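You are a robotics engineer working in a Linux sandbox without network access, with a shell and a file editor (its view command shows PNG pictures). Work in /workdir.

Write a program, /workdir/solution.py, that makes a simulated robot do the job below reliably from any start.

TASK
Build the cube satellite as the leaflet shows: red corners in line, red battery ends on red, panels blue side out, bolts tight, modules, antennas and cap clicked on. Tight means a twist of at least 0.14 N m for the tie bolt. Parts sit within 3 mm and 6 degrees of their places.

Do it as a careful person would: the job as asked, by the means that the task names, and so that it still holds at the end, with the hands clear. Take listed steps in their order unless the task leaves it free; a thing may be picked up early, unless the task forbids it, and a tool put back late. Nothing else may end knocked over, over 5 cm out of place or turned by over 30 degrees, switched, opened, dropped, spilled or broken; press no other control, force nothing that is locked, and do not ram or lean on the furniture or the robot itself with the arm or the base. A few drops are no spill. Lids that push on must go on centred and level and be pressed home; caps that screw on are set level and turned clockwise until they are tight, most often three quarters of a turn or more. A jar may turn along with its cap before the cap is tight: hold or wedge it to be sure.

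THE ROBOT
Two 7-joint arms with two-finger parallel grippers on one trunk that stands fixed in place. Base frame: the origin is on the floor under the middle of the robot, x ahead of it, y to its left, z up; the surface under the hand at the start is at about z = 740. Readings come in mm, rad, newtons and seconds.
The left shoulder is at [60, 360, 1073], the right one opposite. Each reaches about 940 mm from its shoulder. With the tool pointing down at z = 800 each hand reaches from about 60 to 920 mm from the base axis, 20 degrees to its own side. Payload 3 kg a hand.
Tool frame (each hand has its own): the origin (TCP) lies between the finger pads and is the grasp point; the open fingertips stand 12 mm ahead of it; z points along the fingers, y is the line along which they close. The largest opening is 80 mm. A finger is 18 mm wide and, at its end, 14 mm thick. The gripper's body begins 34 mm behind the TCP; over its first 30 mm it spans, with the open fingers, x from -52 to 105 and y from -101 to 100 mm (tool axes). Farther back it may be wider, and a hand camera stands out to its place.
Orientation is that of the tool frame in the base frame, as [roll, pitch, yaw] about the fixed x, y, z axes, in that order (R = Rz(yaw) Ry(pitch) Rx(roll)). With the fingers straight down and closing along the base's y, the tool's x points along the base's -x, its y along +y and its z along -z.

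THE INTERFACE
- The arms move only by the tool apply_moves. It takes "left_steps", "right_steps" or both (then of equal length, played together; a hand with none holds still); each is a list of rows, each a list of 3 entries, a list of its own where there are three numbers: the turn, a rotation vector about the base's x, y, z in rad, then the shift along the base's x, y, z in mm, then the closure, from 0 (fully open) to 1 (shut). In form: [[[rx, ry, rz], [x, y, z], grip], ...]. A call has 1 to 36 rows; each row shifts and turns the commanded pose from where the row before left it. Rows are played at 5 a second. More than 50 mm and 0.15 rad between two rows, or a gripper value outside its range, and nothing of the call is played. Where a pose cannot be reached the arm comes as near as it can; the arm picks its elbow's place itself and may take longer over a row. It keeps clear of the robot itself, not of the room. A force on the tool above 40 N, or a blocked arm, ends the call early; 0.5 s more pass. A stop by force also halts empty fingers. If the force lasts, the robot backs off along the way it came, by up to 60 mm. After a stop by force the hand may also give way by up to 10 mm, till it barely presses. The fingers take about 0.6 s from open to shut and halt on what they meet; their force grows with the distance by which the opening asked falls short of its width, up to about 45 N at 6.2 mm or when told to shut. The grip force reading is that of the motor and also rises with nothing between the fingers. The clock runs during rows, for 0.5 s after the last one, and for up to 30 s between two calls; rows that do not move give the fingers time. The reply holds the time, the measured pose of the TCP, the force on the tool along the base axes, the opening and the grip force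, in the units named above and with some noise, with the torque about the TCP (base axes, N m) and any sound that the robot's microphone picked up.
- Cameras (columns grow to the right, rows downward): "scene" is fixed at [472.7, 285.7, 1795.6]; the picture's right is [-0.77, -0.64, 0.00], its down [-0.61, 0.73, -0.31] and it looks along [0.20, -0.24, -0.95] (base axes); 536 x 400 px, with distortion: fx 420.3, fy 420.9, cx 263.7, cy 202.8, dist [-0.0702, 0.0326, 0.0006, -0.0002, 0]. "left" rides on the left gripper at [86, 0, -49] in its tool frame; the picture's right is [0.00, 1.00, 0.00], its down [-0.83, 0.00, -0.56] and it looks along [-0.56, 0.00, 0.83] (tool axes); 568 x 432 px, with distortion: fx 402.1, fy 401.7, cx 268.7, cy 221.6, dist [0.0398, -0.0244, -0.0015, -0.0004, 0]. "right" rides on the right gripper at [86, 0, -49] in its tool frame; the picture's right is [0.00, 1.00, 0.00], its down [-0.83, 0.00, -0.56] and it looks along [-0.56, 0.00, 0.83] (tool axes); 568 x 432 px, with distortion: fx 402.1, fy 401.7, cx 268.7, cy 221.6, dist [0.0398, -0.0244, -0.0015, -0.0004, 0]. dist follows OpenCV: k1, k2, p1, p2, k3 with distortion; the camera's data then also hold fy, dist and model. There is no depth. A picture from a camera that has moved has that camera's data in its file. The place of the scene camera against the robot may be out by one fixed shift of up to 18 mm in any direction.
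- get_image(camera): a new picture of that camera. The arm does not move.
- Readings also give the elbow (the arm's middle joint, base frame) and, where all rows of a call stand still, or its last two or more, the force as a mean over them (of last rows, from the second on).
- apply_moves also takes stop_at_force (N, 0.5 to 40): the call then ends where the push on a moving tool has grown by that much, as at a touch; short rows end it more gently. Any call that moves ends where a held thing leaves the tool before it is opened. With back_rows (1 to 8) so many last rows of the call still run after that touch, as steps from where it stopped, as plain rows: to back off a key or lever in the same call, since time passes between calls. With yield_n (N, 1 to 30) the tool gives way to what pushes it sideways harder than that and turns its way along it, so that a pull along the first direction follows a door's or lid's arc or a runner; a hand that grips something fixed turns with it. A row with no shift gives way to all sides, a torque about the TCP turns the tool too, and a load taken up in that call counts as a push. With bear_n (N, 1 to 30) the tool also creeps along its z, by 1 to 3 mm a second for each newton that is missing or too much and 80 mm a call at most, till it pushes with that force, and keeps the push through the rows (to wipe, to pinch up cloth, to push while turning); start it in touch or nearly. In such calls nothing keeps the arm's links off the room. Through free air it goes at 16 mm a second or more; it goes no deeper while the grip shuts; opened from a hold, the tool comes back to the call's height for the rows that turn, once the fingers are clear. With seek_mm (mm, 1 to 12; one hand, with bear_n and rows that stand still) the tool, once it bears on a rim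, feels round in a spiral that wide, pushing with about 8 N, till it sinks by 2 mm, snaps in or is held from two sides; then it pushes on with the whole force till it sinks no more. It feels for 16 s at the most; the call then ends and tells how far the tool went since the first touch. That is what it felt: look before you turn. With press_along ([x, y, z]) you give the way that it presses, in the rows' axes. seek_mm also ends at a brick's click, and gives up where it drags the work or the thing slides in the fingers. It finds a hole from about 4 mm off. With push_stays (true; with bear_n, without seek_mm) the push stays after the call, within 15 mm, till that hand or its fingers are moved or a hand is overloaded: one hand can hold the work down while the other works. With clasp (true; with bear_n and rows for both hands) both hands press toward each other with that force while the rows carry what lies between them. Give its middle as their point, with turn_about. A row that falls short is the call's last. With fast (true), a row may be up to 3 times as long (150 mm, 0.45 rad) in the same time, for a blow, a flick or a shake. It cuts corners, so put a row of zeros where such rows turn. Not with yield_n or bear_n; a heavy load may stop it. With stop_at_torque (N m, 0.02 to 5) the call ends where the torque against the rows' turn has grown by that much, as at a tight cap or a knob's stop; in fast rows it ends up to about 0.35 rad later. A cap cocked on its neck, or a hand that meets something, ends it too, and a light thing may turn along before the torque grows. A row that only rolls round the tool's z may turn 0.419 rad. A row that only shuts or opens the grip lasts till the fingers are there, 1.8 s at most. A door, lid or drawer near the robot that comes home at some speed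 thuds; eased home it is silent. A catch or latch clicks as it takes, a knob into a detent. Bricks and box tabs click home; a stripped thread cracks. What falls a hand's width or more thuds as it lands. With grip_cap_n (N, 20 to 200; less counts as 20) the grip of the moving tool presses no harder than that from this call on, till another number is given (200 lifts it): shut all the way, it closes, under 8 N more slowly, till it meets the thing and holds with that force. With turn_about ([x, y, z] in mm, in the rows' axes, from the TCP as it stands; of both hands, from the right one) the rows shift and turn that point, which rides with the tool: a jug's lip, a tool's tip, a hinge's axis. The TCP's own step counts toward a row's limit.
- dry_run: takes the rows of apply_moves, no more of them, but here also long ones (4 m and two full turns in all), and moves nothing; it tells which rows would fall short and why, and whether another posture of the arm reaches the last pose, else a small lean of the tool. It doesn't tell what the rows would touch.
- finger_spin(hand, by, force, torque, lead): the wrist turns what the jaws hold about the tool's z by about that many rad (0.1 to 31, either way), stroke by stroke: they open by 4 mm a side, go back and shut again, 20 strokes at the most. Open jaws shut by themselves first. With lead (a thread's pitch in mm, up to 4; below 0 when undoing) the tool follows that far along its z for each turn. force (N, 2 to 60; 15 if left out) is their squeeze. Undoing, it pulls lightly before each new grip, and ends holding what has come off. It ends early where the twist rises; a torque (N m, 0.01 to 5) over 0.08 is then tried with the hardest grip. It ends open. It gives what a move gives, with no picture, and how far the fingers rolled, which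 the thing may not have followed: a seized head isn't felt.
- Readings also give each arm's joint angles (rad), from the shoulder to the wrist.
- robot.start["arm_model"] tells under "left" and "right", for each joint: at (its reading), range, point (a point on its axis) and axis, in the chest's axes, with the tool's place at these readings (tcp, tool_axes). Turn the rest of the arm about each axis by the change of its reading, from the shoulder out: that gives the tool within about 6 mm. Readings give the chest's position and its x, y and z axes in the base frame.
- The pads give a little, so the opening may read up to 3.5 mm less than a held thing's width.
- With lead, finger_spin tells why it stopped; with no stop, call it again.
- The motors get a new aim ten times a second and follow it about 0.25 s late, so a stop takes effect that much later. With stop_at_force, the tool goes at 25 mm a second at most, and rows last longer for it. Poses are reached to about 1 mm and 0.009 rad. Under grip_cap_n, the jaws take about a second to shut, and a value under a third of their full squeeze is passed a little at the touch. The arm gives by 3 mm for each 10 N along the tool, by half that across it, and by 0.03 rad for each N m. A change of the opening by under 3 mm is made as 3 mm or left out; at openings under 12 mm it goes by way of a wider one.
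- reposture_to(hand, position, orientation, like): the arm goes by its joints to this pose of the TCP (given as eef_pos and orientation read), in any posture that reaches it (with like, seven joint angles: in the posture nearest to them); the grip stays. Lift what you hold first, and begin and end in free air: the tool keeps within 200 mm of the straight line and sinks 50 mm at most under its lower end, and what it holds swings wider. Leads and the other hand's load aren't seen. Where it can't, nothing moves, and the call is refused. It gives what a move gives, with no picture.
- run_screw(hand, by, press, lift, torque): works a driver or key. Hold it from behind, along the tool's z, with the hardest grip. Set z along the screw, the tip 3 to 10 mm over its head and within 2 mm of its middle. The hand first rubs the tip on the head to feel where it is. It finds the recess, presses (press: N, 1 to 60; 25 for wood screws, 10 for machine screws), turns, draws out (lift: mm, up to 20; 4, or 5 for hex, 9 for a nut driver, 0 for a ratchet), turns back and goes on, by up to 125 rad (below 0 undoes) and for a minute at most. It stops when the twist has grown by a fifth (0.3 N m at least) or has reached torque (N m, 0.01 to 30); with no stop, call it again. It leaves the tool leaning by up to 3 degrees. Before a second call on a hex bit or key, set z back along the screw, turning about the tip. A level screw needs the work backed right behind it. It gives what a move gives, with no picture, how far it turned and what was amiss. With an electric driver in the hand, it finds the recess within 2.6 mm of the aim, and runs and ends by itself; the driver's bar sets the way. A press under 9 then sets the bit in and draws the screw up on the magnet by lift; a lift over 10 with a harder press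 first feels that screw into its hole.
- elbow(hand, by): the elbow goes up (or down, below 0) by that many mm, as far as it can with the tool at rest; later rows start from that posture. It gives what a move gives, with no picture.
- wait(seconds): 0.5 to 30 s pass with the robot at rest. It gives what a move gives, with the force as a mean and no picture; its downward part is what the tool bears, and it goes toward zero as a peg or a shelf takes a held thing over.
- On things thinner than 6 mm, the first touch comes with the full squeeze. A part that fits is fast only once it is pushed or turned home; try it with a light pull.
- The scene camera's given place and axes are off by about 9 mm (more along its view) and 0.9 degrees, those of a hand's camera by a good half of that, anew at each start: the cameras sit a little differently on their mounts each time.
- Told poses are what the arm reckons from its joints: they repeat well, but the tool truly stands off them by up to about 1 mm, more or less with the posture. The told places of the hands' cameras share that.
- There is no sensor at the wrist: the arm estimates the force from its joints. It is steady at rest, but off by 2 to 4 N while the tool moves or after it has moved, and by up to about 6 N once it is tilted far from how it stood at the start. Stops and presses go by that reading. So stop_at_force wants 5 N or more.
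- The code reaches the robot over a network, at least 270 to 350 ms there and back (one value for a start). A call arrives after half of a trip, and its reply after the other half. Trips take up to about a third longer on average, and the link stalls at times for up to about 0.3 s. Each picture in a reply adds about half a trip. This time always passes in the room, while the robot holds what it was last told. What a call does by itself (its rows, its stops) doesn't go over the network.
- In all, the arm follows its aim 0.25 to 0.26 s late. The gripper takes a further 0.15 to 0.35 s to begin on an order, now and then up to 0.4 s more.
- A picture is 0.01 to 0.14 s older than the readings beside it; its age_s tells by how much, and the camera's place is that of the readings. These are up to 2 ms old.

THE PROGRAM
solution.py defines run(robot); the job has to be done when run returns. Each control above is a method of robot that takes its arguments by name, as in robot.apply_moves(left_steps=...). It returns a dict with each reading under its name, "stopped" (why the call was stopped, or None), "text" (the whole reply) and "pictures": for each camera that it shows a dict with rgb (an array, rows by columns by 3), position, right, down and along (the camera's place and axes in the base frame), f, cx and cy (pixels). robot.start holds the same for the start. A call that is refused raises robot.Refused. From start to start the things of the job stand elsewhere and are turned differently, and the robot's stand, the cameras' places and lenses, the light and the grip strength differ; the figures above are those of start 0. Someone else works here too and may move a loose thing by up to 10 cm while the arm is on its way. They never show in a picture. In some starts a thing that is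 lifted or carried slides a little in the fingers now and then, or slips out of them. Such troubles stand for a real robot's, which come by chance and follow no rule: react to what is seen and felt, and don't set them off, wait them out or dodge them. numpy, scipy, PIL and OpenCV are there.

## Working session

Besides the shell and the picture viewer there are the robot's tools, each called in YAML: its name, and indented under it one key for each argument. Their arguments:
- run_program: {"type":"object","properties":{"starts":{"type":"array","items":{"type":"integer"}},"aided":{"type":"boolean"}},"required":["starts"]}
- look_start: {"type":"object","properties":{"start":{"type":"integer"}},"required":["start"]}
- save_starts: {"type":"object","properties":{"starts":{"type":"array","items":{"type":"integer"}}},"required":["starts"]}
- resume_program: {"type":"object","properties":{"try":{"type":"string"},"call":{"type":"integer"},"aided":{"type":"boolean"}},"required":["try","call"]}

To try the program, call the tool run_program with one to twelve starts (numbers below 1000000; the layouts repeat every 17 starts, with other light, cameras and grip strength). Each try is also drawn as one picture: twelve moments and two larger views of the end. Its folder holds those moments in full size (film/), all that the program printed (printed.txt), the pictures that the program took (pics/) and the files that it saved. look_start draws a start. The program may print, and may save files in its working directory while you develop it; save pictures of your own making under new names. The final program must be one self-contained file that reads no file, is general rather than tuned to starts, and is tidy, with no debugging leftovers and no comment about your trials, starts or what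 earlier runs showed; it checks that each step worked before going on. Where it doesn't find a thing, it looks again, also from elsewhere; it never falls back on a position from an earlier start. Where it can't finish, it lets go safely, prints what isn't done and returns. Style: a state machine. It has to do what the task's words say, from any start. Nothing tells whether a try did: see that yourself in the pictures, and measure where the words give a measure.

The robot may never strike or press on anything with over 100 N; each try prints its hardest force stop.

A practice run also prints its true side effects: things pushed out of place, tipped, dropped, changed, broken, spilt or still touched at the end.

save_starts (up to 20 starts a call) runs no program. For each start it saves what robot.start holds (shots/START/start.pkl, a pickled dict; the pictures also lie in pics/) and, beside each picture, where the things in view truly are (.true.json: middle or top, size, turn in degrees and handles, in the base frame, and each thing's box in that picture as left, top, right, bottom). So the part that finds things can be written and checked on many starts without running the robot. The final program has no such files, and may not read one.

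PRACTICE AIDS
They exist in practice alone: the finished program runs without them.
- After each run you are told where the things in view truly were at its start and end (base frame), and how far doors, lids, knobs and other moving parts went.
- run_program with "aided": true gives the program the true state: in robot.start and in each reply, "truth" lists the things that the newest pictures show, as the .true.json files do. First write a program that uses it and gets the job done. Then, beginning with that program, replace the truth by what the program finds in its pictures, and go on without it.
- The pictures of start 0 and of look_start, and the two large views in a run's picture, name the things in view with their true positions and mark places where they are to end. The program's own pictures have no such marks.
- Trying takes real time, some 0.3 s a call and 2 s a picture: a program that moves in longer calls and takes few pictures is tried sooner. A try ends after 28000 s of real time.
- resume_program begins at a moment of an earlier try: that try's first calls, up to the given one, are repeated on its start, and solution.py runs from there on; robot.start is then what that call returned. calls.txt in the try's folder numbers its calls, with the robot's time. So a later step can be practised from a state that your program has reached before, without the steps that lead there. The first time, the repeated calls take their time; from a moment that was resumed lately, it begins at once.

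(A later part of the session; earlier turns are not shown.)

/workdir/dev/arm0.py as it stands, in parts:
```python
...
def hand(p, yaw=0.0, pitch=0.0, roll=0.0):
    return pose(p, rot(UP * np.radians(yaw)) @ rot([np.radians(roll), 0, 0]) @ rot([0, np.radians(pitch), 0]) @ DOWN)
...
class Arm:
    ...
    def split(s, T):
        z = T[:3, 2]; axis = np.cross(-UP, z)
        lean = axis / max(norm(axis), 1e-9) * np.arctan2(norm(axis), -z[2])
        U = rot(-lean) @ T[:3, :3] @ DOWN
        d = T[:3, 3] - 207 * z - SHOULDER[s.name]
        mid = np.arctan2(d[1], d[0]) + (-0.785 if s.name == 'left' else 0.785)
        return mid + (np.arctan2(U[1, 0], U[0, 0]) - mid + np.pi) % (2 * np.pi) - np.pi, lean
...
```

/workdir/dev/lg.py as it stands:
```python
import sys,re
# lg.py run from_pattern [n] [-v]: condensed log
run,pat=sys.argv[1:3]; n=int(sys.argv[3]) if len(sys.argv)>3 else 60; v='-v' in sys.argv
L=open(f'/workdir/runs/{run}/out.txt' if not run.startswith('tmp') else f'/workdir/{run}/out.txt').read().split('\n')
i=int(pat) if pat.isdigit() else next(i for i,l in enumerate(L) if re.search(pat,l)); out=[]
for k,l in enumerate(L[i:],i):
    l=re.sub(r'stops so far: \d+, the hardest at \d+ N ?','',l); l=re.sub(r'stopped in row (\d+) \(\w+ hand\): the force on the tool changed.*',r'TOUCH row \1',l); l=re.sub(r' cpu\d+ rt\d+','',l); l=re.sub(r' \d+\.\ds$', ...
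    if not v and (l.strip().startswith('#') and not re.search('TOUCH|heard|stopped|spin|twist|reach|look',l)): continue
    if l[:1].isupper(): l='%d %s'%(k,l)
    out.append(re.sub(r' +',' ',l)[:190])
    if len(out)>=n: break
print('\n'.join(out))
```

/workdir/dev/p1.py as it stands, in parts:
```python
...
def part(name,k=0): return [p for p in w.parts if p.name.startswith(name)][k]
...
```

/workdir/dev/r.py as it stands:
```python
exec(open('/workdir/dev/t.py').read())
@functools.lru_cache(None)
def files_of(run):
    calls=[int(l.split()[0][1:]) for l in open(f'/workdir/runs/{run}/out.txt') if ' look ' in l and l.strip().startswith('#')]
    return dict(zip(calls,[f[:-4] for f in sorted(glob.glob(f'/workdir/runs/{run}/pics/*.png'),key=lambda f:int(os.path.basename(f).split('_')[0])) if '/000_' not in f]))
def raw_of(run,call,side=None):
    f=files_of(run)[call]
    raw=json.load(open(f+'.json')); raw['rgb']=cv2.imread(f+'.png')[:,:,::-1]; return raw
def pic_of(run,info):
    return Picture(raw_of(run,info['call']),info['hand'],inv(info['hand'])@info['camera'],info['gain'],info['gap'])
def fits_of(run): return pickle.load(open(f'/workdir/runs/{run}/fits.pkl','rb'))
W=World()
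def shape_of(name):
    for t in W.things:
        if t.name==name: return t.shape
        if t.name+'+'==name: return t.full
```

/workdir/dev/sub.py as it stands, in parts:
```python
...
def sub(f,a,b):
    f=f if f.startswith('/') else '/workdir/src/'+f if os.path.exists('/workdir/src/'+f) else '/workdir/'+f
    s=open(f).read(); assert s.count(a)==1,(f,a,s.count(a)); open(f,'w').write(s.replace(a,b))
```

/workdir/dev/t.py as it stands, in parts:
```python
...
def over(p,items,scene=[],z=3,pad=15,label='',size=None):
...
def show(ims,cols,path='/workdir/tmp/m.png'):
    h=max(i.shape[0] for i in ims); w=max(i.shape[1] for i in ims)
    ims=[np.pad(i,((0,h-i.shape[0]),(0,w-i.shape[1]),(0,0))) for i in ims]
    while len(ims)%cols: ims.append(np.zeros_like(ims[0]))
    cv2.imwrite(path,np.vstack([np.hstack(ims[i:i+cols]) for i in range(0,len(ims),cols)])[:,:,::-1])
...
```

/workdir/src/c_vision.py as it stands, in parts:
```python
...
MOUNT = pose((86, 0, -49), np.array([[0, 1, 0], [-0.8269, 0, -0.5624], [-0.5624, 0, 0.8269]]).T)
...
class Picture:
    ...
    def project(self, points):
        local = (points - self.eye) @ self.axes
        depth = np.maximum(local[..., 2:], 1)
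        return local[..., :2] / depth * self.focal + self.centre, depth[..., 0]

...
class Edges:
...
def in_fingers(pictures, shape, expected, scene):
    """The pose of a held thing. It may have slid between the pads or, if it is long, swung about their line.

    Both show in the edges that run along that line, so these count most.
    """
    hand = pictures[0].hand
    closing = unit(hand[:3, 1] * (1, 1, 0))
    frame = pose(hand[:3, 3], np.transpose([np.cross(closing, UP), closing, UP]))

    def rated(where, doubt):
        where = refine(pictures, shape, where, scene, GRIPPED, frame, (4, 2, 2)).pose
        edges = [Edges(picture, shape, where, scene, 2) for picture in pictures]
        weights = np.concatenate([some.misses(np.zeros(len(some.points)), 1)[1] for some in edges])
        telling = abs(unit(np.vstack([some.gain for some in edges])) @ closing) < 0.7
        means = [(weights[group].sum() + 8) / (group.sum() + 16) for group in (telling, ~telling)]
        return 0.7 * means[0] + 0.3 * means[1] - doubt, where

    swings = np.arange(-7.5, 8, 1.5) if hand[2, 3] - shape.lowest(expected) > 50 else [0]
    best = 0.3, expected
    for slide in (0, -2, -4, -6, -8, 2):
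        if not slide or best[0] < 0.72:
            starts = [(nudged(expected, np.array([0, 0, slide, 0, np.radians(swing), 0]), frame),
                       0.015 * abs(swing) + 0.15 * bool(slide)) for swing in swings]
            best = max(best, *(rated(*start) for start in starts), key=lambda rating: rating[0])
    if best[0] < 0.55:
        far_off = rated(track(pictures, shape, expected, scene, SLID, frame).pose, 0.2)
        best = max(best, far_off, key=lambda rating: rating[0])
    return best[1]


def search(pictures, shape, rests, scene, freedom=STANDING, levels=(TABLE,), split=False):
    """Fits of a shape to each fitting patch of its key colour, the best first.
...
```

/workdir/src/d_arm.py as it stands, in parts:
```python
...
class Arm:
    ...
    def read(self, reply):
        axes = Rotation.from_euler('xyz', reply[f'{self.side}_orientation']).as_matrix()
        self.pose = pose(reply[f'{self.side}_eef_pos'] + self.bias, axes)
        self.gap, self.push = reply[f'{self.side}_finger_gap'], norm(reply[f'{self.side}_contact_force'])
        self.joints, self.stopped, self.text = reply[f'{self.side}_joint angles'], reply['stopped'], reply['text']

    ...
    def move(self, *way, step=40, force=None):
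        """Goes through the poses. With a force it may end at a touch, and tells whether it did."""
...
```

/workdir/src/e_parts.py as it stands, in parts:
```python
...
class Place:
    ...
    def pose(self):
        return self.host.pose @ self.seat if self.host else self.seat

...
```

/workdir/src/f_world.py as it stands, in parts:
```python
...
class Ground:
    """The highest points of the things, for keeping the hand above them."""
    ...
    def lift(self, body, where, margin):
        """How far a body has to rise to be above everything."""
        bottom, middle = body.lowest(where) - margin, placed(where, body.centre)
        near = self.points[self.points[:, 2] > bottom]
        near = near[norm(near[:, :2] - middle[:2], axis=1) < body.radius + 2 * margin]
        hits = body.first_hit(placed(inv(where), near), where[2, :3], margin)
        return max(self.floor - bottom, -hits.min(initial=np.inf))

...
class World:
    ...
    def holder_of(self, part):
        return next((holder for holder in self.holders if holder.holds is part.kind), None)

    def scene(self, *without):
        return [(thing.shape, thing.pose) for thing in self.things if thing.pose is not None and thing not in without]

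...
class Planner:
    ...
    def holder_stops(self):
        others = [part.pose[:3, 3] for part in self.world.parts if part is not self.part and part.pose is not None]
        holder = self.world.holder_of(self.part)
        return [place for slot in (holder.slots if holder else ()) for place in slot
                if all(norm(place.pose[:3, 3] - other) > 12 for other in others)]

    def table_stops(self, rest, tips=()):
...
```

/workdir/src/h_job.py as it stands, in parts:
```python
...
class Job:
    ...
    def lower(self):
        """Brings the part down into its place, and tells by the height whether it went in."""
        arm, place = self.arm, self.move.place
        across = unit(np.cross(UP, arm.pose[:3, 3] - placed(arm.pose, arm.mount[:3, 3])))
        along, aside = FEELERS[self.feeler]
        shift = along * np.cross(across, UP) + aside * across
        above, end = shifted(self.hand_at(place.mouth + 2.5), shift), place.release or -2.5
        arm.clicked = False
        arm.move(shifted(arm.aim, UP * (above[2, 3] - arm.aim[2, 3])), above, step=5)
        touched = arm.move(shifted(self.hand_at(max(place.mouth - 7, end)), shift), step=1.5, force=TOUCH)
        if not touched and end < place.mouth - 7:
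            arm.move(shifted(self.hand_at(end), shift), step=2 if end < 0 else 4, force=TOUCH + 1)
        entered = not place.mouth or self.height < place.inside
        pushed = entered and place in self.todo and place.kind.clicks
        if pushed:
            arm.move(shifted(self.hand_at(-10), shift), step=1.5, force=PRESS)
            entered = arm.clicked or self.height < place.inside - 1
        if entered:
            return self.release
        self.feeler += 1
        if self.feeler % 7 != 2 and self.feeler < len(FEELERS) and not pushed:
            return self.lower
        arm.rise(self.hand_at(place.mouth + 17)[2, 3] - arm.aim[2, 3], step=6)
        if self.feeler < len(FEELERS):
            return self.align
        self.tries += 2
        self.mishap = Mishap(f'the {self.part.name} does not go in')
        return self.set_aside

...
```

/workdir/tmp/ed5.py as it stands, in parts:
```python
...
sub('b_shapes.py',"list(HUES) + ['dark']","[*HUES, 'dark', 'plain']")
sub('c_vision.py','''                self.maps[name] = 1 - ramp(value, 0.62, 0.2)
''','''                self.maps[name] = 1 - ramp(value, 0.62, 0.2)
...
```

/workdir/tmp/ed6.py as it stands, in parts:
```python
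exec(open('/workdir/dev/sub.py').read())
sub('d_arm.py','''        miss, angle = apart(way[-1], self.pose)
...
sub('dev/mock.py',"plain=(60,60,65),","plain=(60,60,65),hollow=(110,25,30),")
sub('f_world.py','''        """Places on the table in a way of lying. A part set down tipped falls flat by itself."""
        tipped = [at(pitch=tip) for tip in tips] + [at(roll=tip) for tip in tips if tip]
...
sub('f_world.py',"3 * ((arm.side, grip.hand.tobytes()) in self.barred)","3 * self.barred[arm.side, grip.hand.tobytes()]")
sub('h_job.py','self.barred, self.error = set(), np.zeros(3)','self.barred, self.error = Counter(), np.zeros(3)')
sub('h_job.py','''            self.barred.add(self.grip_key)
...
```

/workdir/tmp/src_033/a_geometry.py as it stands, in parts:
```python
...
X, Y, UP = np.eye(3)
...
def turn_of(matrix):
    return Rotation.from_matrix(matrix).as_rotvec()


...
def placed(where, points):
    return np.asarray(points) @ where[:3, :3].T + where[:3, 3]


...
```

```bash
cd /workdir; cat dev/t.py | head -60; cat > tmp/a.py <<'E'
exec(open('/workdir/dev/r.py').read())
ims=[]
for run,calls,c in (('036_start48',(239,241),200),('036_start40',(252,254),231),('036_start42',(241,243),208)):
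    F=fits_of(run); 
    f=F[c]
    print(f.keys() if isinstance(f,dict) else type(f))
    break
E
python3 tmp/a.py; grep -n "in_fingers" -A14 dev/hooks.py | head -50
```

```text
import pickle,glob,json,time,sys,os
for f in sorted(glob.glob('/workdir/src/[a-y]_*.py')): exec(compile(open(f).read(),f,'exec'))
np.set_printoptions(precision=2,suppress=True,linewidth=200)
def told(raw): return pose(raw['position'],np.array([raw['right'],raw['down'],raw['along']]).T)
def gain_of(raw):
    m=np.median(raw['rgb'][::4,::4].reshape(-1,3),axis=0); g=np.array([1,.97,.91])/m; return g/g.mean()
def mk(raw,gap=80,mount=MOUNT,off=0,gain=None):
    return Picture(raw,shifted(told(raw)@inv(MOUNT),-np.array(off)*np.ones(3)),mount,gain_of(raw) if gain is None else gain,gap)
def over(p,items,scene=[],z=3,pad=15,label='',size=None):
    pts=[];ok=[]
    for sh,T in items:
        e=Edges(p,sh,T,scene,2); pts.append(p.project(e.points)[0]); ok.append(e.matched())
    uv=np.vstack(pts); ok=np.concatenate(ok)
    if len(uv)==0 or pad>500: lo,hi=np.array([0,0]),p.size
    else: lo=np.clip(uv.min(0)-pad,0,None).astype(int); hi=np.minimum(uv.max(0)+pad,p.size).astype(int)
    if size: z=size/max(hi-lo)
    im=cv2.resize(np.uint8(np.clip(p.rgb*150,0,255))[lo[1]:hi[1],lo[0]:hi[0]],None,fx=z,fy=z,interpolation=cv2.INTER_CUBIC)
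    for q,o in zip((uv-lo+.5)*z-.5,ok): cv2.circle(im,(int(round(q[0])),int(round(q[1]))),1,(0,255,0) if o else (255,0,255),-1)
    im=np.ascontiguousarray(im[::-1,::-1]); cv2.putText(im,label,(3,12),0,0.45,(255,255,0),1); return im
def show(ims,cols,path='/workdir/tmp/m.png'):
    h=max(i.shape[0] for i in ims); w=max(i.shape[1] for i in ims)
    ims=[np.pad(i,((0,h-i.shape[0]),(0,w-i.shape[1]),(0,0))) for i in ims]
    while len(ims)%cols: ims.append(np.zeros_like(ims[0]))
    cv2.imwrite(path,np.vstack([np.hstack(ims[i:i+cols]) for i in range(0,len(ims),cols)])[:,:,::-1])
def fs(f): return 'none' if f.pose is None else '%s yaw %.1f tilt %.1f e %.2f c %.2f n %d'%(f.pose[:3,3],yaw_of(f.pose),tilt_of(f.pose),f.edges,f.colour,f.count)
dict_keys(['f', 'pics', 'shape', 'where', 'scene', 'fits'])
53:_in_fingers = in_fingers
54:def in_fingers(pictures, shape, expected, scene):
55:    DEPTH[0] += 1; t = time.process_time(); r = _in_fingers(pictures, shape, expected, scene); DEPTH[0] -= 1
56-    g = judge(pictures, shape, r, []); h = pictures[0].hand; c = unit(h[:3, 1] * (1, 1, 0)); fr = pose(h[:3, 3], np.transpose([np.cross(c, UP), c, UP])); L = inv(fr) @ r @ inv(expected) @ fr
57-    P('    [%d] track %s inhand d%s a%s e%.2f n%d %.1fs' % (len(FITS), name_of(shape), L[:3, 3].round(1), np.degrees(turn_of(L[:3, :3])).round(1), g.edges, g.count, time.process_time() - t))
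58-    FITS.append(dict(f='track', pics=[dict(p.info, camera=p.camera, hand=p.hand) for p in pictures], shape=name_of(shape), where=expected, scene=[], fits=[tuple(g)])); return r
59-SNAPS = {}; AK = 'mount bias gain parked aim opening shoulder home first_joints'.split()
60-def snapshot(s):
61-    w = s.world
62-    return pickle.loads(pickle.dumps(dict(call=NOW['call'], area=w.area, things=[(t.pose, t.last_seen, w.places.index(t.place) if t.place else None, t.fast, t.screwed_in) for t in w.things], todo=[w.places.index(p) for p in s.todo],
63-                arms=[{k: getattr(a, k) for k in AK} for a in s.hands.arms], arm=s.hands.arms.index(s.hands.arm))))
64-def restore(s, d):
65-    w = s.world; w.calibrated = True; w.area = d.get('area'); NOW['call'] = d['call']; s.todo = [w.places[i] for i in d['todo']]; s.hands.arm = s.hands.arms[d['arm']]
66-    for t, (t.pose, t.last_seen, i, t.fast, t.screwed_in) in ((t, v) for t, v in zip(w.things, d['things'])): t.place = None if i is None else w.places[i]
67-    for a, v in zip(s.hands.arms, d['arms']): a.__dict__.update(v); a.read(a.robot.start); a.aim = a.pose
68-    if w.area is None: w.mark_area()
69-    w.area = np.array([w.area.reshape(-1, 2).min(0), w.area.reshape(-1, 2).max(0)])
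```

```bash
cd /workdir; cat > tmp/a.py <<'E'
exec(open('/workdir/dev/r.py').read())
ims=[]
for run,c in (('036_start48',200),('036_start40',231),('036_start42',208)):
    f=fits_of(run)[c]
    pics=[pic_of(run,p) for p in f['pics']]
    sh=shape_of(f['shape'])
    ims.append(over(pics[0],[(sh,f['where'])],[],size=480,pad=60,label=run+' expected'))
    ims.append(over(pics[0],[(sh,f['fits'][0][0])],[],size=480,pad=60,label=run+' fit'))
show(ims,2)
E
python3 tmp/a.py; grep -n "def panel" -A22 src/b_shapes.py; grep -n "panel" src/b_shapes.py
```

```text
250:        self.panel = Shape(PANEL_SOLIDS, 3, 'even', 2500, [(0, 0, z) for z in (41.5, 24, 59)], 1.1)
256:        self.panel_rack = Shape([box(35, 90, (0, 4))] + [
```

View /workdir/tmp/m.png

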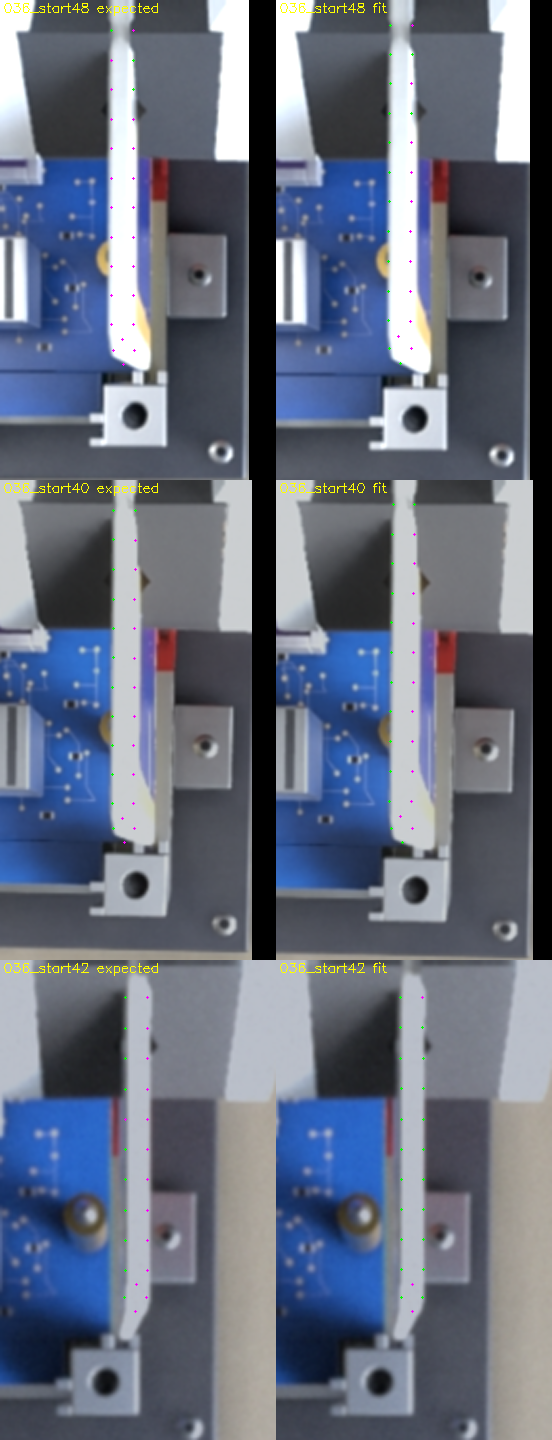

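```bash
cd /workdir; grep -n "PANEL_SOLIDS" -A6 src/b_shapes.py | head -12; cat > tmp/a.py <<'E'
exec(open('/workdir/dev/r.py').read())
ims=[]
for run,c in (('036_start48',200),('036_start40',231),('036_start42',208)):
    f=fits_of(run)[c]
    pics=[pic_of(run,p) for p in f['pics']]
    sh=shape_of(f['shape']); p=pics[0]
    print(run,'mount',p.mount[:3,3],'eye in panel',placed(inv(f['where']),p.eye), 'hand in panel', placed(inv(f['where']),p.hand[:3,3]), np.degrees(turn_of((inv(MOUNT)@p.mount)[:3,:3])))
    z=4; c0=p.project(placed(f['where'],(0,0,82.8)))[0]
    im=np.uint8(np.clip(p.rgb*130,0,255)); lo=np.array([int(c0[0])-50,0]); im=im[0:260,lo[0]:lo[0]+100]
    im=cv2.resize(im,None,fx=z,fy=z,interpolation=cv2.INTER_CUBIC)
    for y in (-35.2,35.2):
      for x in (-.8,.8):
        for zz in (0,82.8):
            q=(p.project(placed(f['where'],(x,y,zz)))[0]-lo+.5)*z
            cv2.circle(im,(int(q[0]),int(q[1])),3,(255,0,255) if zz else (0,255,0),-1)
    ims.append(np.ascontiguousarray(im[::-1,::-1]))
show(ims,3)
E
python3 tmp/a.py; grep -h "mount\|bias" runs/036_start48/out.txt runs/036_start40/out.txt runs/036_start41/out.txt| head
```

```text
218:PANEL_SOLIDS = [box(1.1, 35.5, (2.5, 80.3)), box(1.1, 33, (0, 82.8)),
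219-                box(coat(-1.1), 32, (4, 79), 'gold'), box(coat(-1.12), 27.7, (7.6, 39.9), 'navy'),
220-                box(coat(-1.12), 27.7, (42.8, 75.2), 'navy')]
221-BOLT_SLOTS = [at(0, y, 4) for y in (66, 22, -22, -66)]
222-ANTENNA_SLOTS = [at(0, y, 4) for y in (20, -20)]
223-PANEL_SLOTS = [at(x, y, 4) for x in (-24, 24) for y in (46, -46)]
224-CELL_SLOTS = [at(x, 0, 15, roll=90) for x in (-21, 21)]
--
250:        self.panel = Shape(PANEL_SOLIDS, 3, 'even', 2500, [(0, 0, z) for z in (41.5, 24, 59)], 1.1)
251-        self.cradle = Shape([box(38, 36, (0, 4.5))] + [
252-            box((x - 1.5, x + 1.5), (y - 2.5, y + 2.5), (4, 12))
253-            for x in (-32, -10, 10, 32) for y in (21, -21)], 4)
036_start48 mount [ 82.52  -4.39 -47.34] eye in panel [ -4.39  37.51 161.38] hand in panel [ 0.   -1.42 74.58] [-0.67 -0.15 -0.06]
036_start40 mount [ 83.13  -5.36 -48.53] eye in panel [ -5.36  36.54 162.95] hand in panel [-0.   -2.19 74.83] [ 0.37  0.04 -0.51]
036_start42 mount [ 90.06   2.17 -50.26] eye in panel [  2.17  41.48 168.52] hand in panel [ 0.   -1.84 74.92] [ 0.44  0.21 -0.05]
  mount left [-2.5  -2.27 -4.84] [-1.93  0.99  5.75] jig (769.3 99.6 762.0 y-0.1 t0.0) bias [0.   0.   0.26]
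  mount right [-3.48 -4.39  1.66] [-11.61  -2.56  -1.07] jig (769.3 99.6 762.0 y-0.1 t0.0) bias [-0.52  2.21  0.36]
  mount left [-2.51  3.18  5.72] [ 0.98  4.41 -1.51] jig (770.1 100.2 762.0 y0.1 t0.0) bias [0.   0.   0.19]
  mount right [-2.87 -5.36  0.47] [ 6.37  0.64 -8.93] jig (770.1 100.2 762.0 y0.1 t0.0) bias [-0.7   1.26  0.25]
  mount left [-1.38  4.5   9.2 ] [-15.11  -5.42  -0.08] jig (769.5 99.3 762.0 y-0.5 t0.0) bias [ 0.    0.   -1.69]
  mount right [ 2.06  0.84 -8.53] [ 4.15  7.84 -3.79] jig (769.5 99.3 762.0 y-0.5 t0.0) bias [-0.74  0.62  0.02]
```

View /workdir/tmp/m.png

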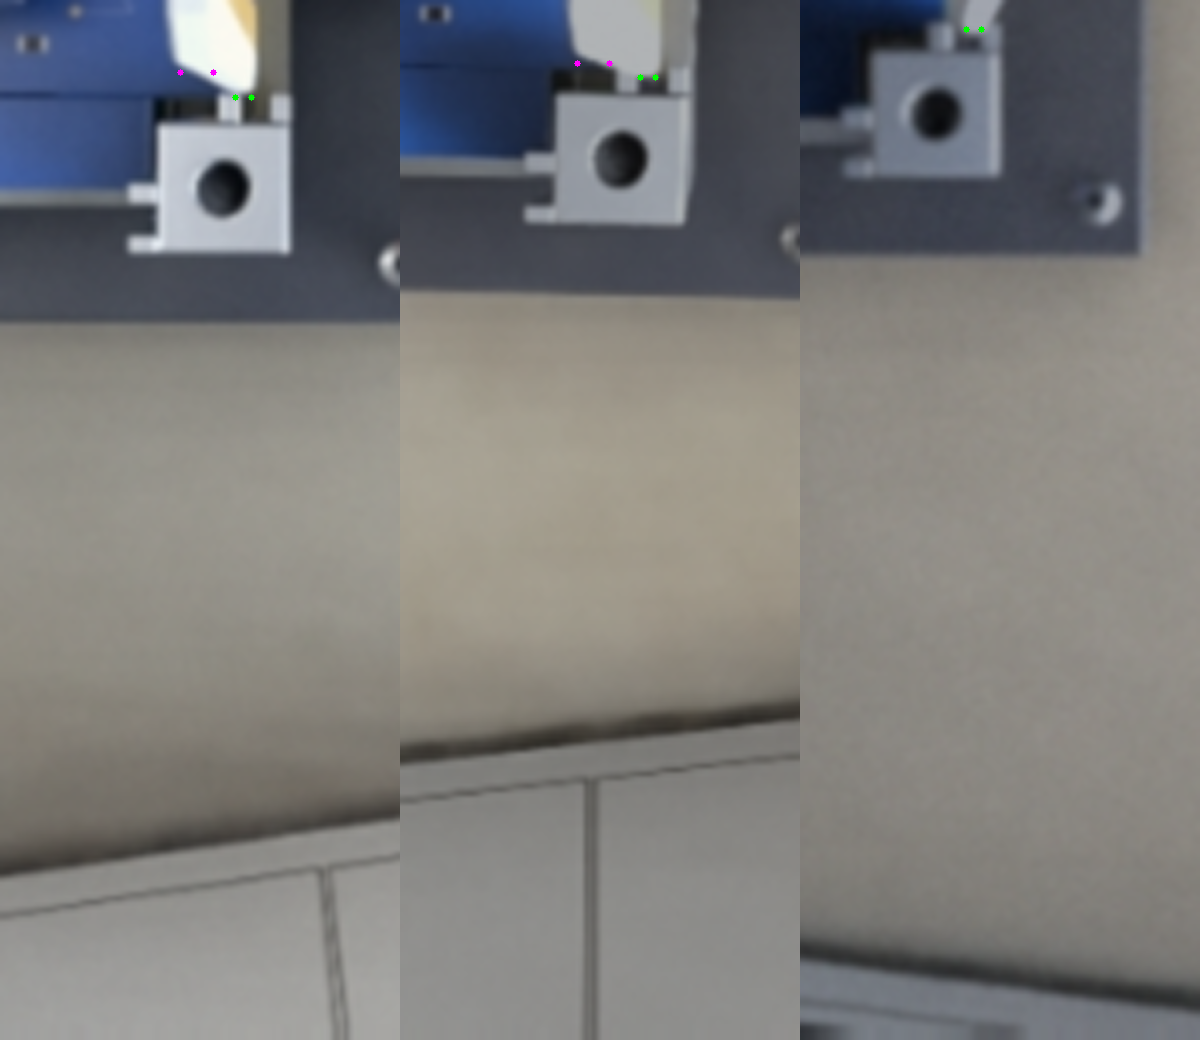

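```bash
cd /workdir; cat > dev/ps.py <<'E'
import re,glob,sys,collections
S=collections.defaultdict(list)
for f in sorted(sum((glob.glob(f'/workdir/runs/{r}_start*/out.txt') for r in sys.argv[2:]),[])):
    cur=None
    for l in open(f):
        m=re.search(r'plan (.*?) \((\S+) (\S+) (\S+).*?\) (left|right) cost (\S+) w (\S+) pick \(.*? y(\S+) l(\S+)\) put \((\S+) (\S+) \S+ y(\S+) l(\S+)\).*?(FINAL|RELAY)',l)
        if m:
            cur=None
            if m[1]==sys.argv[1]:
                cur=dict(run=f.split('/')[3],b=0,a=[],cost=m[6]); S[(m[14],round(float(m[10])/10)*10,round(float(m[11])/10)*10,m[5],m[7],round(abs(float(m[12]))/10)*10,round(float(m[13])))].append(cur)
        elif cur is not None:
            if 'BLOCKED' in l: cur['b']+=1
            m=re.search(r'inhand d\[(.*?)\] a\[(.*?)\] e(\S+) n(\d+)',l)
            if m: cur['a'].append(float(m[2].split()[1]))
for k in sorted(S): print(k,len(S[k]),'blocked',[ (c['run'][1:3]+'/'+c['run'][9:],c['b'],c['a'][:1]) for c in S[k] if c['b'] or (c['a'] and abs(c['a'][0])>1)])
E
python3 dev/ps.py panel 033 035 036 | cut -c1-260
```

```text
('FINAL', 710, 100, 'left', '70.4', 0, -50) 2 blocked [('36/41', 0, [-2.2])]
('FINAL', 710, 100, 'right', '70.4', 0, -50) 2 blocked []
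('FINAL', 720, 100, 'right', '70.4', 0, -12) 1 blocked []
('FINAL', 720, 100, 'right', '70.4', 180, 6) 1 blocked []
('FINAL', 720, 100, 'right', '70.4', 180, 12) 30 blocked [('33/105', 0, [-1.3]), ('33/108', 0, [-1.4]), ('33/110', 0, [-1.5]), ('35/115', 0, [-1.1]), ('35/117', 0, [-1.3]), ('35/118', 1, [-0.2])]
('FINAL', 720, 100, 'right', '70.4', 180, 18) 5 blocked []
('FINAL', 720, 100, 'right', '70.4', 180, 24) 1 blocked []
('FINAL', 770, 40, 'right', '70.4', 90, -50) 3 blocked []
('FINAL', 770, 40, 'right', '70.4', 90, -43) 2 blocked []
('FINAL', 770, 50, 'right', '70.4', 90, -18) 3 blocked [('36/43', 0, [1.2]), ('36/51', 2, [1.6])]
('FINAL', 770, 50, 'right', '70.4', 90, 18) 1 blocked [('35/113', 1, [0.1])]
('FINAL', 770, 50, 'right', '70.4', 90, 24) 31 blocked [('35/124', 0, [5.2])]
('FINAL', 770, 70, 'left', '70.4', 90, -43) 3 blocked [('36/41', 0, [4.9])]
('FINAL', 770, 140, 'right', '2', 180, 36) 2 blocked []
('FINAL', 770, 150, 'right', '2', 180, 36) 39 blocked [('33/104', 0, [-1.5]), ('33/105', 0, [-1.5]), ('33/108', 0, [1.5]), ('33/110', 1, [1.5]), ('33/111', 0, [1.5]), ('33/112', 2, [-3.0]), ('35/113', 2, [-3.0]), ('35/118', 0, [-1.5]), ('35/121', 0, [-1.5]), (
('FINAL', 800, 100, 'left', '70.4', 0, -43) 3 blocked []
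('FINAL', 800, 100, 'right', '70.4', 0, -50) 2 blocked [('36/41', 1, [-1.6])]
('FINAL', 810, 100, 'right', '70.4', 180, 36) 26 blocked []
('FINAL', 820, 100, 'right', '70.4', 180, 36) 1 blocked []
('RELAY', 580, 90, 'right', '70.4', 0, -15) 1 blocked []
('RELAY', 580, 90, 'right', '70.4', 0, 0) 1 blocked []
('RELAY', 580, 110, 'right', '70.4', 0, 0) 1 blocked []
('RELAY', 610, 270, 'left', '70.4', 10, 0) 1 blocked []
('RELAY', 640, 270, 'left', '70.4', 0, 40) 1 blocked []
('RELAY', 820, -220, 'right', '70.4', 0, -18) 1 blocked []
('RELAY', 820, -220, 'right', '70.4', 0, 0) 1 blocked []
('RELAY', 820, -220, 'right', '70.4', 0, 6) 40 blocked [('36/42', 33, [-0.3]), ('36/42', 33, [0.1]), ('36/42', 33, [-1.0]), ('36/42', 33, [-0.3]), ('36/42', 33, [-1.0])]
('RELAY', 820, -220, 'right', '70.4', 180, 6) 3 blocked []
('RELAY', 820, -220, 'right', '70.4', 180, 12) 1 blocked []
('RELAY', 820, -210, 'right', '70.4', 0, 6) 1 blocked []
('RELAY', 820, -210, 'right', '70.4', 180, 6) 1 blocked []
('RELAY', 830, -420, 'right', '70.4', 100, 0) 1 blocked []
```

```bash
cd /workdir; python3 dev/lg.py 036_start42 617 60 | grep -v "TOUCH\|BLOCKED\|LOWER" | cut -c1-170; grep -n "^[A-Z_]* t" runs/036_start42/out.txt | grep -v "LOWER\|ALIGN" | sed -n '75,130p' | tr '\n' ';' | cut -c1-2500
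```

```text
617 LOCATE t554 tries 1 panel
 #267 look r (790.0 -213.2 911.9 y11 l4)
 #269 look r (816.7 -236.5 910.9 y77 l4)
 #271 look r (812.8 -196.3 914.9 y-53 l12)
 [212] search panel (869.6 -215.9 739.9 y1.3 t0.1) e0.75 c0.50 n113
 [212] search panel (868.8 -124.1 739.9 y-4.1 t0.1) e0.60 c0.75 n351
 [213] track panel (899.7 -74.9 738.5 y-64.6 t1.7) e0.69 c0.50 n125 d[ 1.3 0.5 -1.6]
 [215] track panel (752.4 -237.4 745.9 y-3.6 t80.8) e0.81 c0.99 n981 d[-0.3 0.2 4.8]
 rests (752.4 -237.4 745.9 y-3.6 t80.8) vs seat [-38.2 6.6 -32.9] 109.2 fast False
 truth [782.0, -209.0, 753.0] 132.0 100 mine [ 781.9 -209.1 752.5]
 snap 271
631 CHOOSE t565 tries 1 panel
632 MAKE_ROOM t565 tries 1 panel
 plan panel (868.0 -215.7 744.1 y0.0 t0.1) right cost 11.2 w 70.4 pick (867.6 -215.6 818.6 y-180 l6) put (820.3 -215.7 818.5 y0 l6) to (820.0 -215.7 744.0 y-180.0 t0.1) R
634 APPROACH t565 tries 1 panel
 #274 look r (867.0 -215.2 864.1 y-180 l6)
 [217] track panel rack (844.4 -170.1 739.8 y0.0 t0.0) e0.69 c0.50 n219 d[ 0.3 -0.4 -0.2]
 [218] track panel (868.0 -215.4 744.1 y0.0 t0.1) e0.44 c0.50 n98 d[0. 0.3 0. ]
 truth [870.0, -216.0, 785.0] -90.0 2 mine [ 868.3 -216.1 785.3]
640 PICK t597 tries 1 panel
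 held (868.4 -216.3 751.3 y0.0 t0.5) in hand [-3.15 0. 32.79] feeler 0
646 CARRY t605 tries 1 panel
648 ALIGN t612 tries 1 panel
 #280 look r (819.6 -216.4 847.1 y0 l6)
 #282 look r (819.8 -216.2 839.1 y0 l6)
 [219] track panel inhand d[-0.1 -0. 0.1] a[-0.3 -0.3 -0.1] e0.68 n148
 [220] track panel rack (844.1 -170.1 739.9 y0.0 t0.1) e0.68 c0.50 n209 d[ 0.1 -0.5 -0.2]
 held (819.9 -216.8 764.8 y-179.8 t0.6) in hand [-3.23 -0.15 32.7 ] feeler 0
 truth [819.0, -216.0, 806.0] 90.0 2 mine [ 819.6 -216.5 806.2]
665 ALIGN t624 tries 1 panel
 #288 look r (820.1 -216.2 846.6 y0 l6)
 #290 look r (820.2 -216.4 839.4 y0 l6)
 [221] track panel inhand d[-0.1 -0. 0.1] a[-0.2 -0.3 -0.2] e0.71 n148
 [222] track panel rack (844.4 -170.3 740.0 y0.1 t0.1) e0.70 c0.50 n211 d[ 0.4 -0.6 -0.1]
 held (819.8 -216.6 765.1 y-179.9 t0.1) in hand [-3.21 -0.14 32.7 ] feeler 2
 truth [819.0, -216.0, 806.0] 90.0 2 mine [ 819.8 -216.5 806.5]
535:CHECK t454 cpu53 rt1003 tries 0.5 purple module;542:CHOOSE t454 cpu54 rt1005 tries 0.5 purple module;543:ACCEPT t454 cpu54 rt1005 tries 0.5 purple module;545:CHOOSE t454 cpu54 rt1005 tries 0 purple module;547:APPROACH t454 cpu54 rt1006 tries 0 panel;554:PICK t465 cpu55 rt1022 tries 0 panel;560:BRING t472 cpu55 rt1032 tries 0 panel;564:CARRY t486 cpu55 rt1063 tries 0 panel;579:RELEASE t500 cpu56 rt1102 tries 0 panel;584:CHOOSE t504 cpu56 rt1112 tries 0.5 panel;585:SEAT t504 cpu56 rt1112 tries 0.5 panel;592:ACCEPT t524 cpu56 rt1138 tries 0.5 panel;594:CHOOSE t524 cpu56 rt1138 tries 0 panel;596:APPROACH t524 cpu57 rt1138 tries 0 panel;603:PICK t536 cpu57 rt1155 tries 0 panel;609:CARRY t544 cpu57 rt1167 tries 0 panel;614:RECOVER t552 cpu57 rt1181 tries 1 panel;617:CHOOSE t554 cpu57 rt1183 tries 1 panel;618:LOCATE t554 cpu57 rt1183 tries 1 panel;632:CHOOSE t565 cpu81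 rt1266 tries 1 panel;633:MAKE_ROOM t565 cpu81 rt1266 tries 1 panel;635:APPROACH t565 cpu81 rt1268 tries 1 panel;641:PICK t597 cpu82 rt1305 tries 1 panel;647:CARRY t605 cpu82 rt1315 tries 1 panel;836:SET_ASIDE t746 cpu92 rt1634 tries 3 panel;837:CARRY t746 cpu92 rt1635 tries 4 panel;852:RELEASE t760 cpu92 rt1666 tries 4 panel;857:CHOOSE t766 cpu92 rt1673 tries 4.5 panel;858:MAKE_ROOM t766 cpu93 rt1673 tries 4.5 panel;860:APPROACH t766 cpu93 rt1674 tries 4.5 panel;866:PICK t768 cpu93 rt1680 tries 4.5 panel;872:CARRY t776 cpu93 rt1690 tries 4.5 panel;1061:SET_ASIDE t913 cpu100 rt1987 tries 6.5 panel;1062:CARRY t913 cpu100 rt1987 tries 7.5 panel;1077:RELEASE t928 cpu100 rt2015 tries 7.5 panel;1082:CHOOSE t934 cpu100 rt2022 tries 8 panel;1083:MAKE_ROOM t934 cpu101 rt2023 tries 8 panel;1085:APPROACH t934 cpu101 rt2024 tries 8 panel;1091:PICK t936 cpu101 rt2028 tries 8 panel;1097:CARRY t944 cpu101 rt2036 tries 8 panel;1286:SET_ASIDE t1082 cpu108 rt2289 tries 10 panel;1287:CARRY t1082 cpu108 rt2289 tries 11 panel;1302:RELEASE t1097 cpu109 rt2320 tries 11 panel;1307:CHOOSE t1102 cpu109 rt2326 tries 11.5 panel;1308:MAKE_ROOM t1102 cpu109 rt2326 tries 11.5 panel;1310:APPROACH t1102 cpu109 rt2328 tries 11.5 panel;1316:PICK t1105 cpu110 rt2333 tries 11.5 panel;1322:CARRY t1112 cpu110 rt2342 tries 11.5 panel;1511:SET_ASIDE t1250 cpu116 rt2620 tries 13.5 panel;1512:CARRY t1250 cpu116 rt2620 tries 14.5 panel;1527:RELEASE t1266 cpu117 rt2656 tries 14.5 panel;1532:CHOOSE t1271 cpu117 rt2662 tries 15 panel;1533:MAKE_ROOM t1271 cpu117 rt2663 tries 15 panel;1535:APPROACH t1271 cpu118 rt2664 tries 15 panel;1541:PICK
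```

```bash
cd /workdir; cat > tmp/e.py <<'E'
exec(open('/workdir/dev/sub.py').read())
sub('c_vision.py','''    Both show in the edges that run along that line, so these count most.
''','''    Both show in the edges that run along that line, so these count most. A plate held by its faces shows neither.
''')
sub('c_vision.py','''    swings = np.arange(-7.5, 8, 1.5) if hand''','''    if np.ptp(placed(expected, shape.skin) @ closing) < 8:
        return rated(expected, 0)[1]
    swings = np.arange(-7.5, 8, 1.5) if hand''')
sub('h_job.py','''        shift = along * np.cross(across, UP) + aside * across
''','''        along *= 2.2 if self.move.grip.width < 3 else 1  # A plate held by its faces may have swung unseen.
        shift = along * np.cross(across, UP) + aside * across
''')
sub('f_world.py','''        others = [part.pose[:3, 3] for part in self.world.parts if part is not self.part and part.pose is not None]
        holder = self.world.holder_of(self.part)
        return [place for slot in (holder.slots if holder else ()) for place in slot
                if all(norm(place.pose[:3, 3] - other) > 12 for other in others)]
''','''        """The slots of the part's holder that no other part stands in or lies over."""
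        holder, others = self.world.holder_of(self.part), Ground(self.world.scene(self.part, *self.world.holders))
        return [place for slot in (holder.slots if holder else ()) for place in slot
                if others.lift(self.part.shape, place.pose, 1) < 0]
''')
E
python3 tmp/e.py; python3 dev/lg.py 036_start41 0 75 | grep -v "^ #" | cut -c1-150
```

```text
0 FIND_JIG t0 tries 0 
 [0] search jig (765.1 94.3 768.7 y-0.4 t0.2) e0.92 c0.63 n416
3 CALIBRATE t0 tries 0 
 [1] search jig (769.8 94.3 772.7 y-0.2 t0.1) e0.96 c0.70 n349
 [3] search jig (764.5 94.3 769.5 y-0.3 t0.2) e0.88 c0.64 n448
 [3] search jig (1090.5 0.0 762.5 y-95.0 t1.9) e0.39 c0.32 n368
 [5] search jig (765.1 96.9 771.2 y-0.6 t0.7) e0.84 c0.71 n407
 [7] search jig (766.2 96.8 770.9 y-0.4 t0.4) e0.87 c0.70 n389
 [9] search jig (764.0 103.5 769.5 y-0.5 t0.3) e0.94 c0.64 n447
 [9] search jig (1016.4 -230.9 754.2 y-129.3 t1.5) e0.44 c0.35 n381
 [11] search jig (767.3 103.4 772.2 y-0.3 t0.4) e0.92 c0.66 n356
 [13] track None (-3.2 -1.5 0.9 y0.1 t0.1) e0.65 c0.98 n95 d[-3.2 -1.5 0.9]
 [14] search jig (876.3 266.6 753.4 y17.0 t0.6) e0.41 c0.32 n437
 [14] search jig (741.4 249.5 772.2 y82.7 t2.5) e0.40 c0.29 n376
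 [15] search jig (773.9 99.5 754.2 y-0.4 t0.3) e0.93 c0.58 n448
 [17] search jig (775.5 99.2 755.0 y-0.8 t0.4) e0.87 c0.71 n390
 [19] search jig (775.4 94.8 754.2 y-0.9 t0.5) e0.97 c0.74 n407
 [19] search jig (1062.1 44.5 756.7 y85.2 t0.4) e0.48 c0.24 n373
 [21] search jig (775.9 95.4 754.3 y-0.8 t0.4) e0.97 c0.70 n407
 [21] search jig (1061.2 50.9 756.7 y91.8 t1.3) e0.48 c0.22 n371
 [23] search jig (773.3 103.2 754.7 y-0.6 t0.3) e0.97 c0.75 n388
 [25] track None (0.7 -0.6 -0.5 y0.2 t0.3) e0.85 c0.99 n210 d[ 0.7 -0.6 -0.5]
 mount left [-1.38 4.5 9.2 ] [-15.11 -5.42 -0.08] jig (769.5 99.3 762.0 y-0.5 t0.0) bias [ 0. 0. -1.69]
 mount right [ 2.06 0.84 -8.53] [ 4.15 7.84 -3.79] jig (769.5 99.3 762.0 y-0.5 t0.0) bias [-0.74 0.62 0.02]
51 SURVEY t54 tries 0 
 [26] search cradle+ (629.8 -70.2 740.1 y0.3 t90.0) e0.72 c0.82 n290
 [26] search cradle+ (629.8 -70.2 740.1 y0.2 t90.0) e0.72 c0.82 n290
 [31] search bolt block+ (729.3 -116.9 740.0 y179.8 t0.0) e0.87 c1.00 n332
 [31] search bolt block+ (729.3 -117.0 740.0 y179.8 t0.0) e0.87 c0.98 n332
 [40] search antenna stand+ (729.0 -266.3 740.0 y179.7 t0.0) e0.86 c0.84 n180
 [40] search antenna stand+ (729.0 -266.3 740.0 y179.7 t0.0) e0.86 c0.83 n180
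 [45] search panel rack+ (771.6 -169.2 740.0 y171.7 t0.1) e0.39 c0.50 n199
 [45] search panel rack+ (771.6 -169.3 740.1 y171.5 t0.1) e0.39 c0.50 n199
 [50] search orange module (642.8 -184.1 740.0 y0.1 t0.1) e1.00 c1.00 n113
 [51] search purple module (598.4 -232.0 740.1 y159.4 t0.0) e0.96 c0.79 n113
 [52] search cap (633.2 -309.7 740.0 y141.4 t0.1) e0.92 c0.97 n71
 [52] search cap (648.2 -91.2 739.9 y131.2 t0.1) e0.73 c0.00 n51
 [58] search panel rack+ (844.3 -171.0 740.1 y-1.2 t0.2) e0.67 c0.99 n651
 [58] search panel rack+ (844.4 -170.8 740.0 y-1.0 t0.1) e0.66 c0.99 n651
 [61] search blue deck (905.7 -190.6 739.9 y103.2 t0.1) e0.37 c0.10 n471
 [62] search top plate (991.5 -135.0 740.1 y-90.1 t0.1) e0.47 c0.82 n64
 [63] search panel rack+ (842.7 -170.6 740.0 y-0.0 t0.2) e0.73 c0.99 n1034
 [63] search panel rack+ (842.8 -170.7 739.9 y0.0 t0.2) e0.71 c0.99 n1035
 [75] search top plate (1027.0 12.4 740.1 y-77.6 t0.1) e0.46 c0.17 n323
 [76] search yellow deck (661.0 296.5 740.0 y23.1 t0.1) e0.83 c0.81 n539
 [76] search yellow deck (660.9 296.5 740.1 y23.2 t0.0) e0.82 c0.81 n539
 [78] search blue deck (873.1 259.8 740.0 y6.8 t0.1) e0.81 c0.88 n206
 [79] search top plate (656.5 303.8 740.0 y21.7 t0.1) e0.37 c0.73 n299
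 [79] search top plate (665.7 303.0 740.0 y109.8 t0.1) e0.40 c0.61 n297
 [80] search yellow deck (660.5 295.8 740.0 y23.3 t0.1) e0.75 c0.90 n775
 [81] search green deck (673.8 431.9 740.0 y-1.1 t0.0) e0.85 c0.92 n611
 [82] search top plate (854.5 419.0 739.9 y-23.4 t0.2) e0.91 c0.67 n268
 [82] search top plate (662.5 303.7 740.0 y113.8 t0.1) e0.34 c0.65 n292
 [83] search top plate (851.9 420.1 740.0 y-23.3 t0.1) e0.81 c0.72 n384
 [83] search top plate (649.6 306.9 740.1 y-156.3 t0.1) e0.80 c0.66 n76
```

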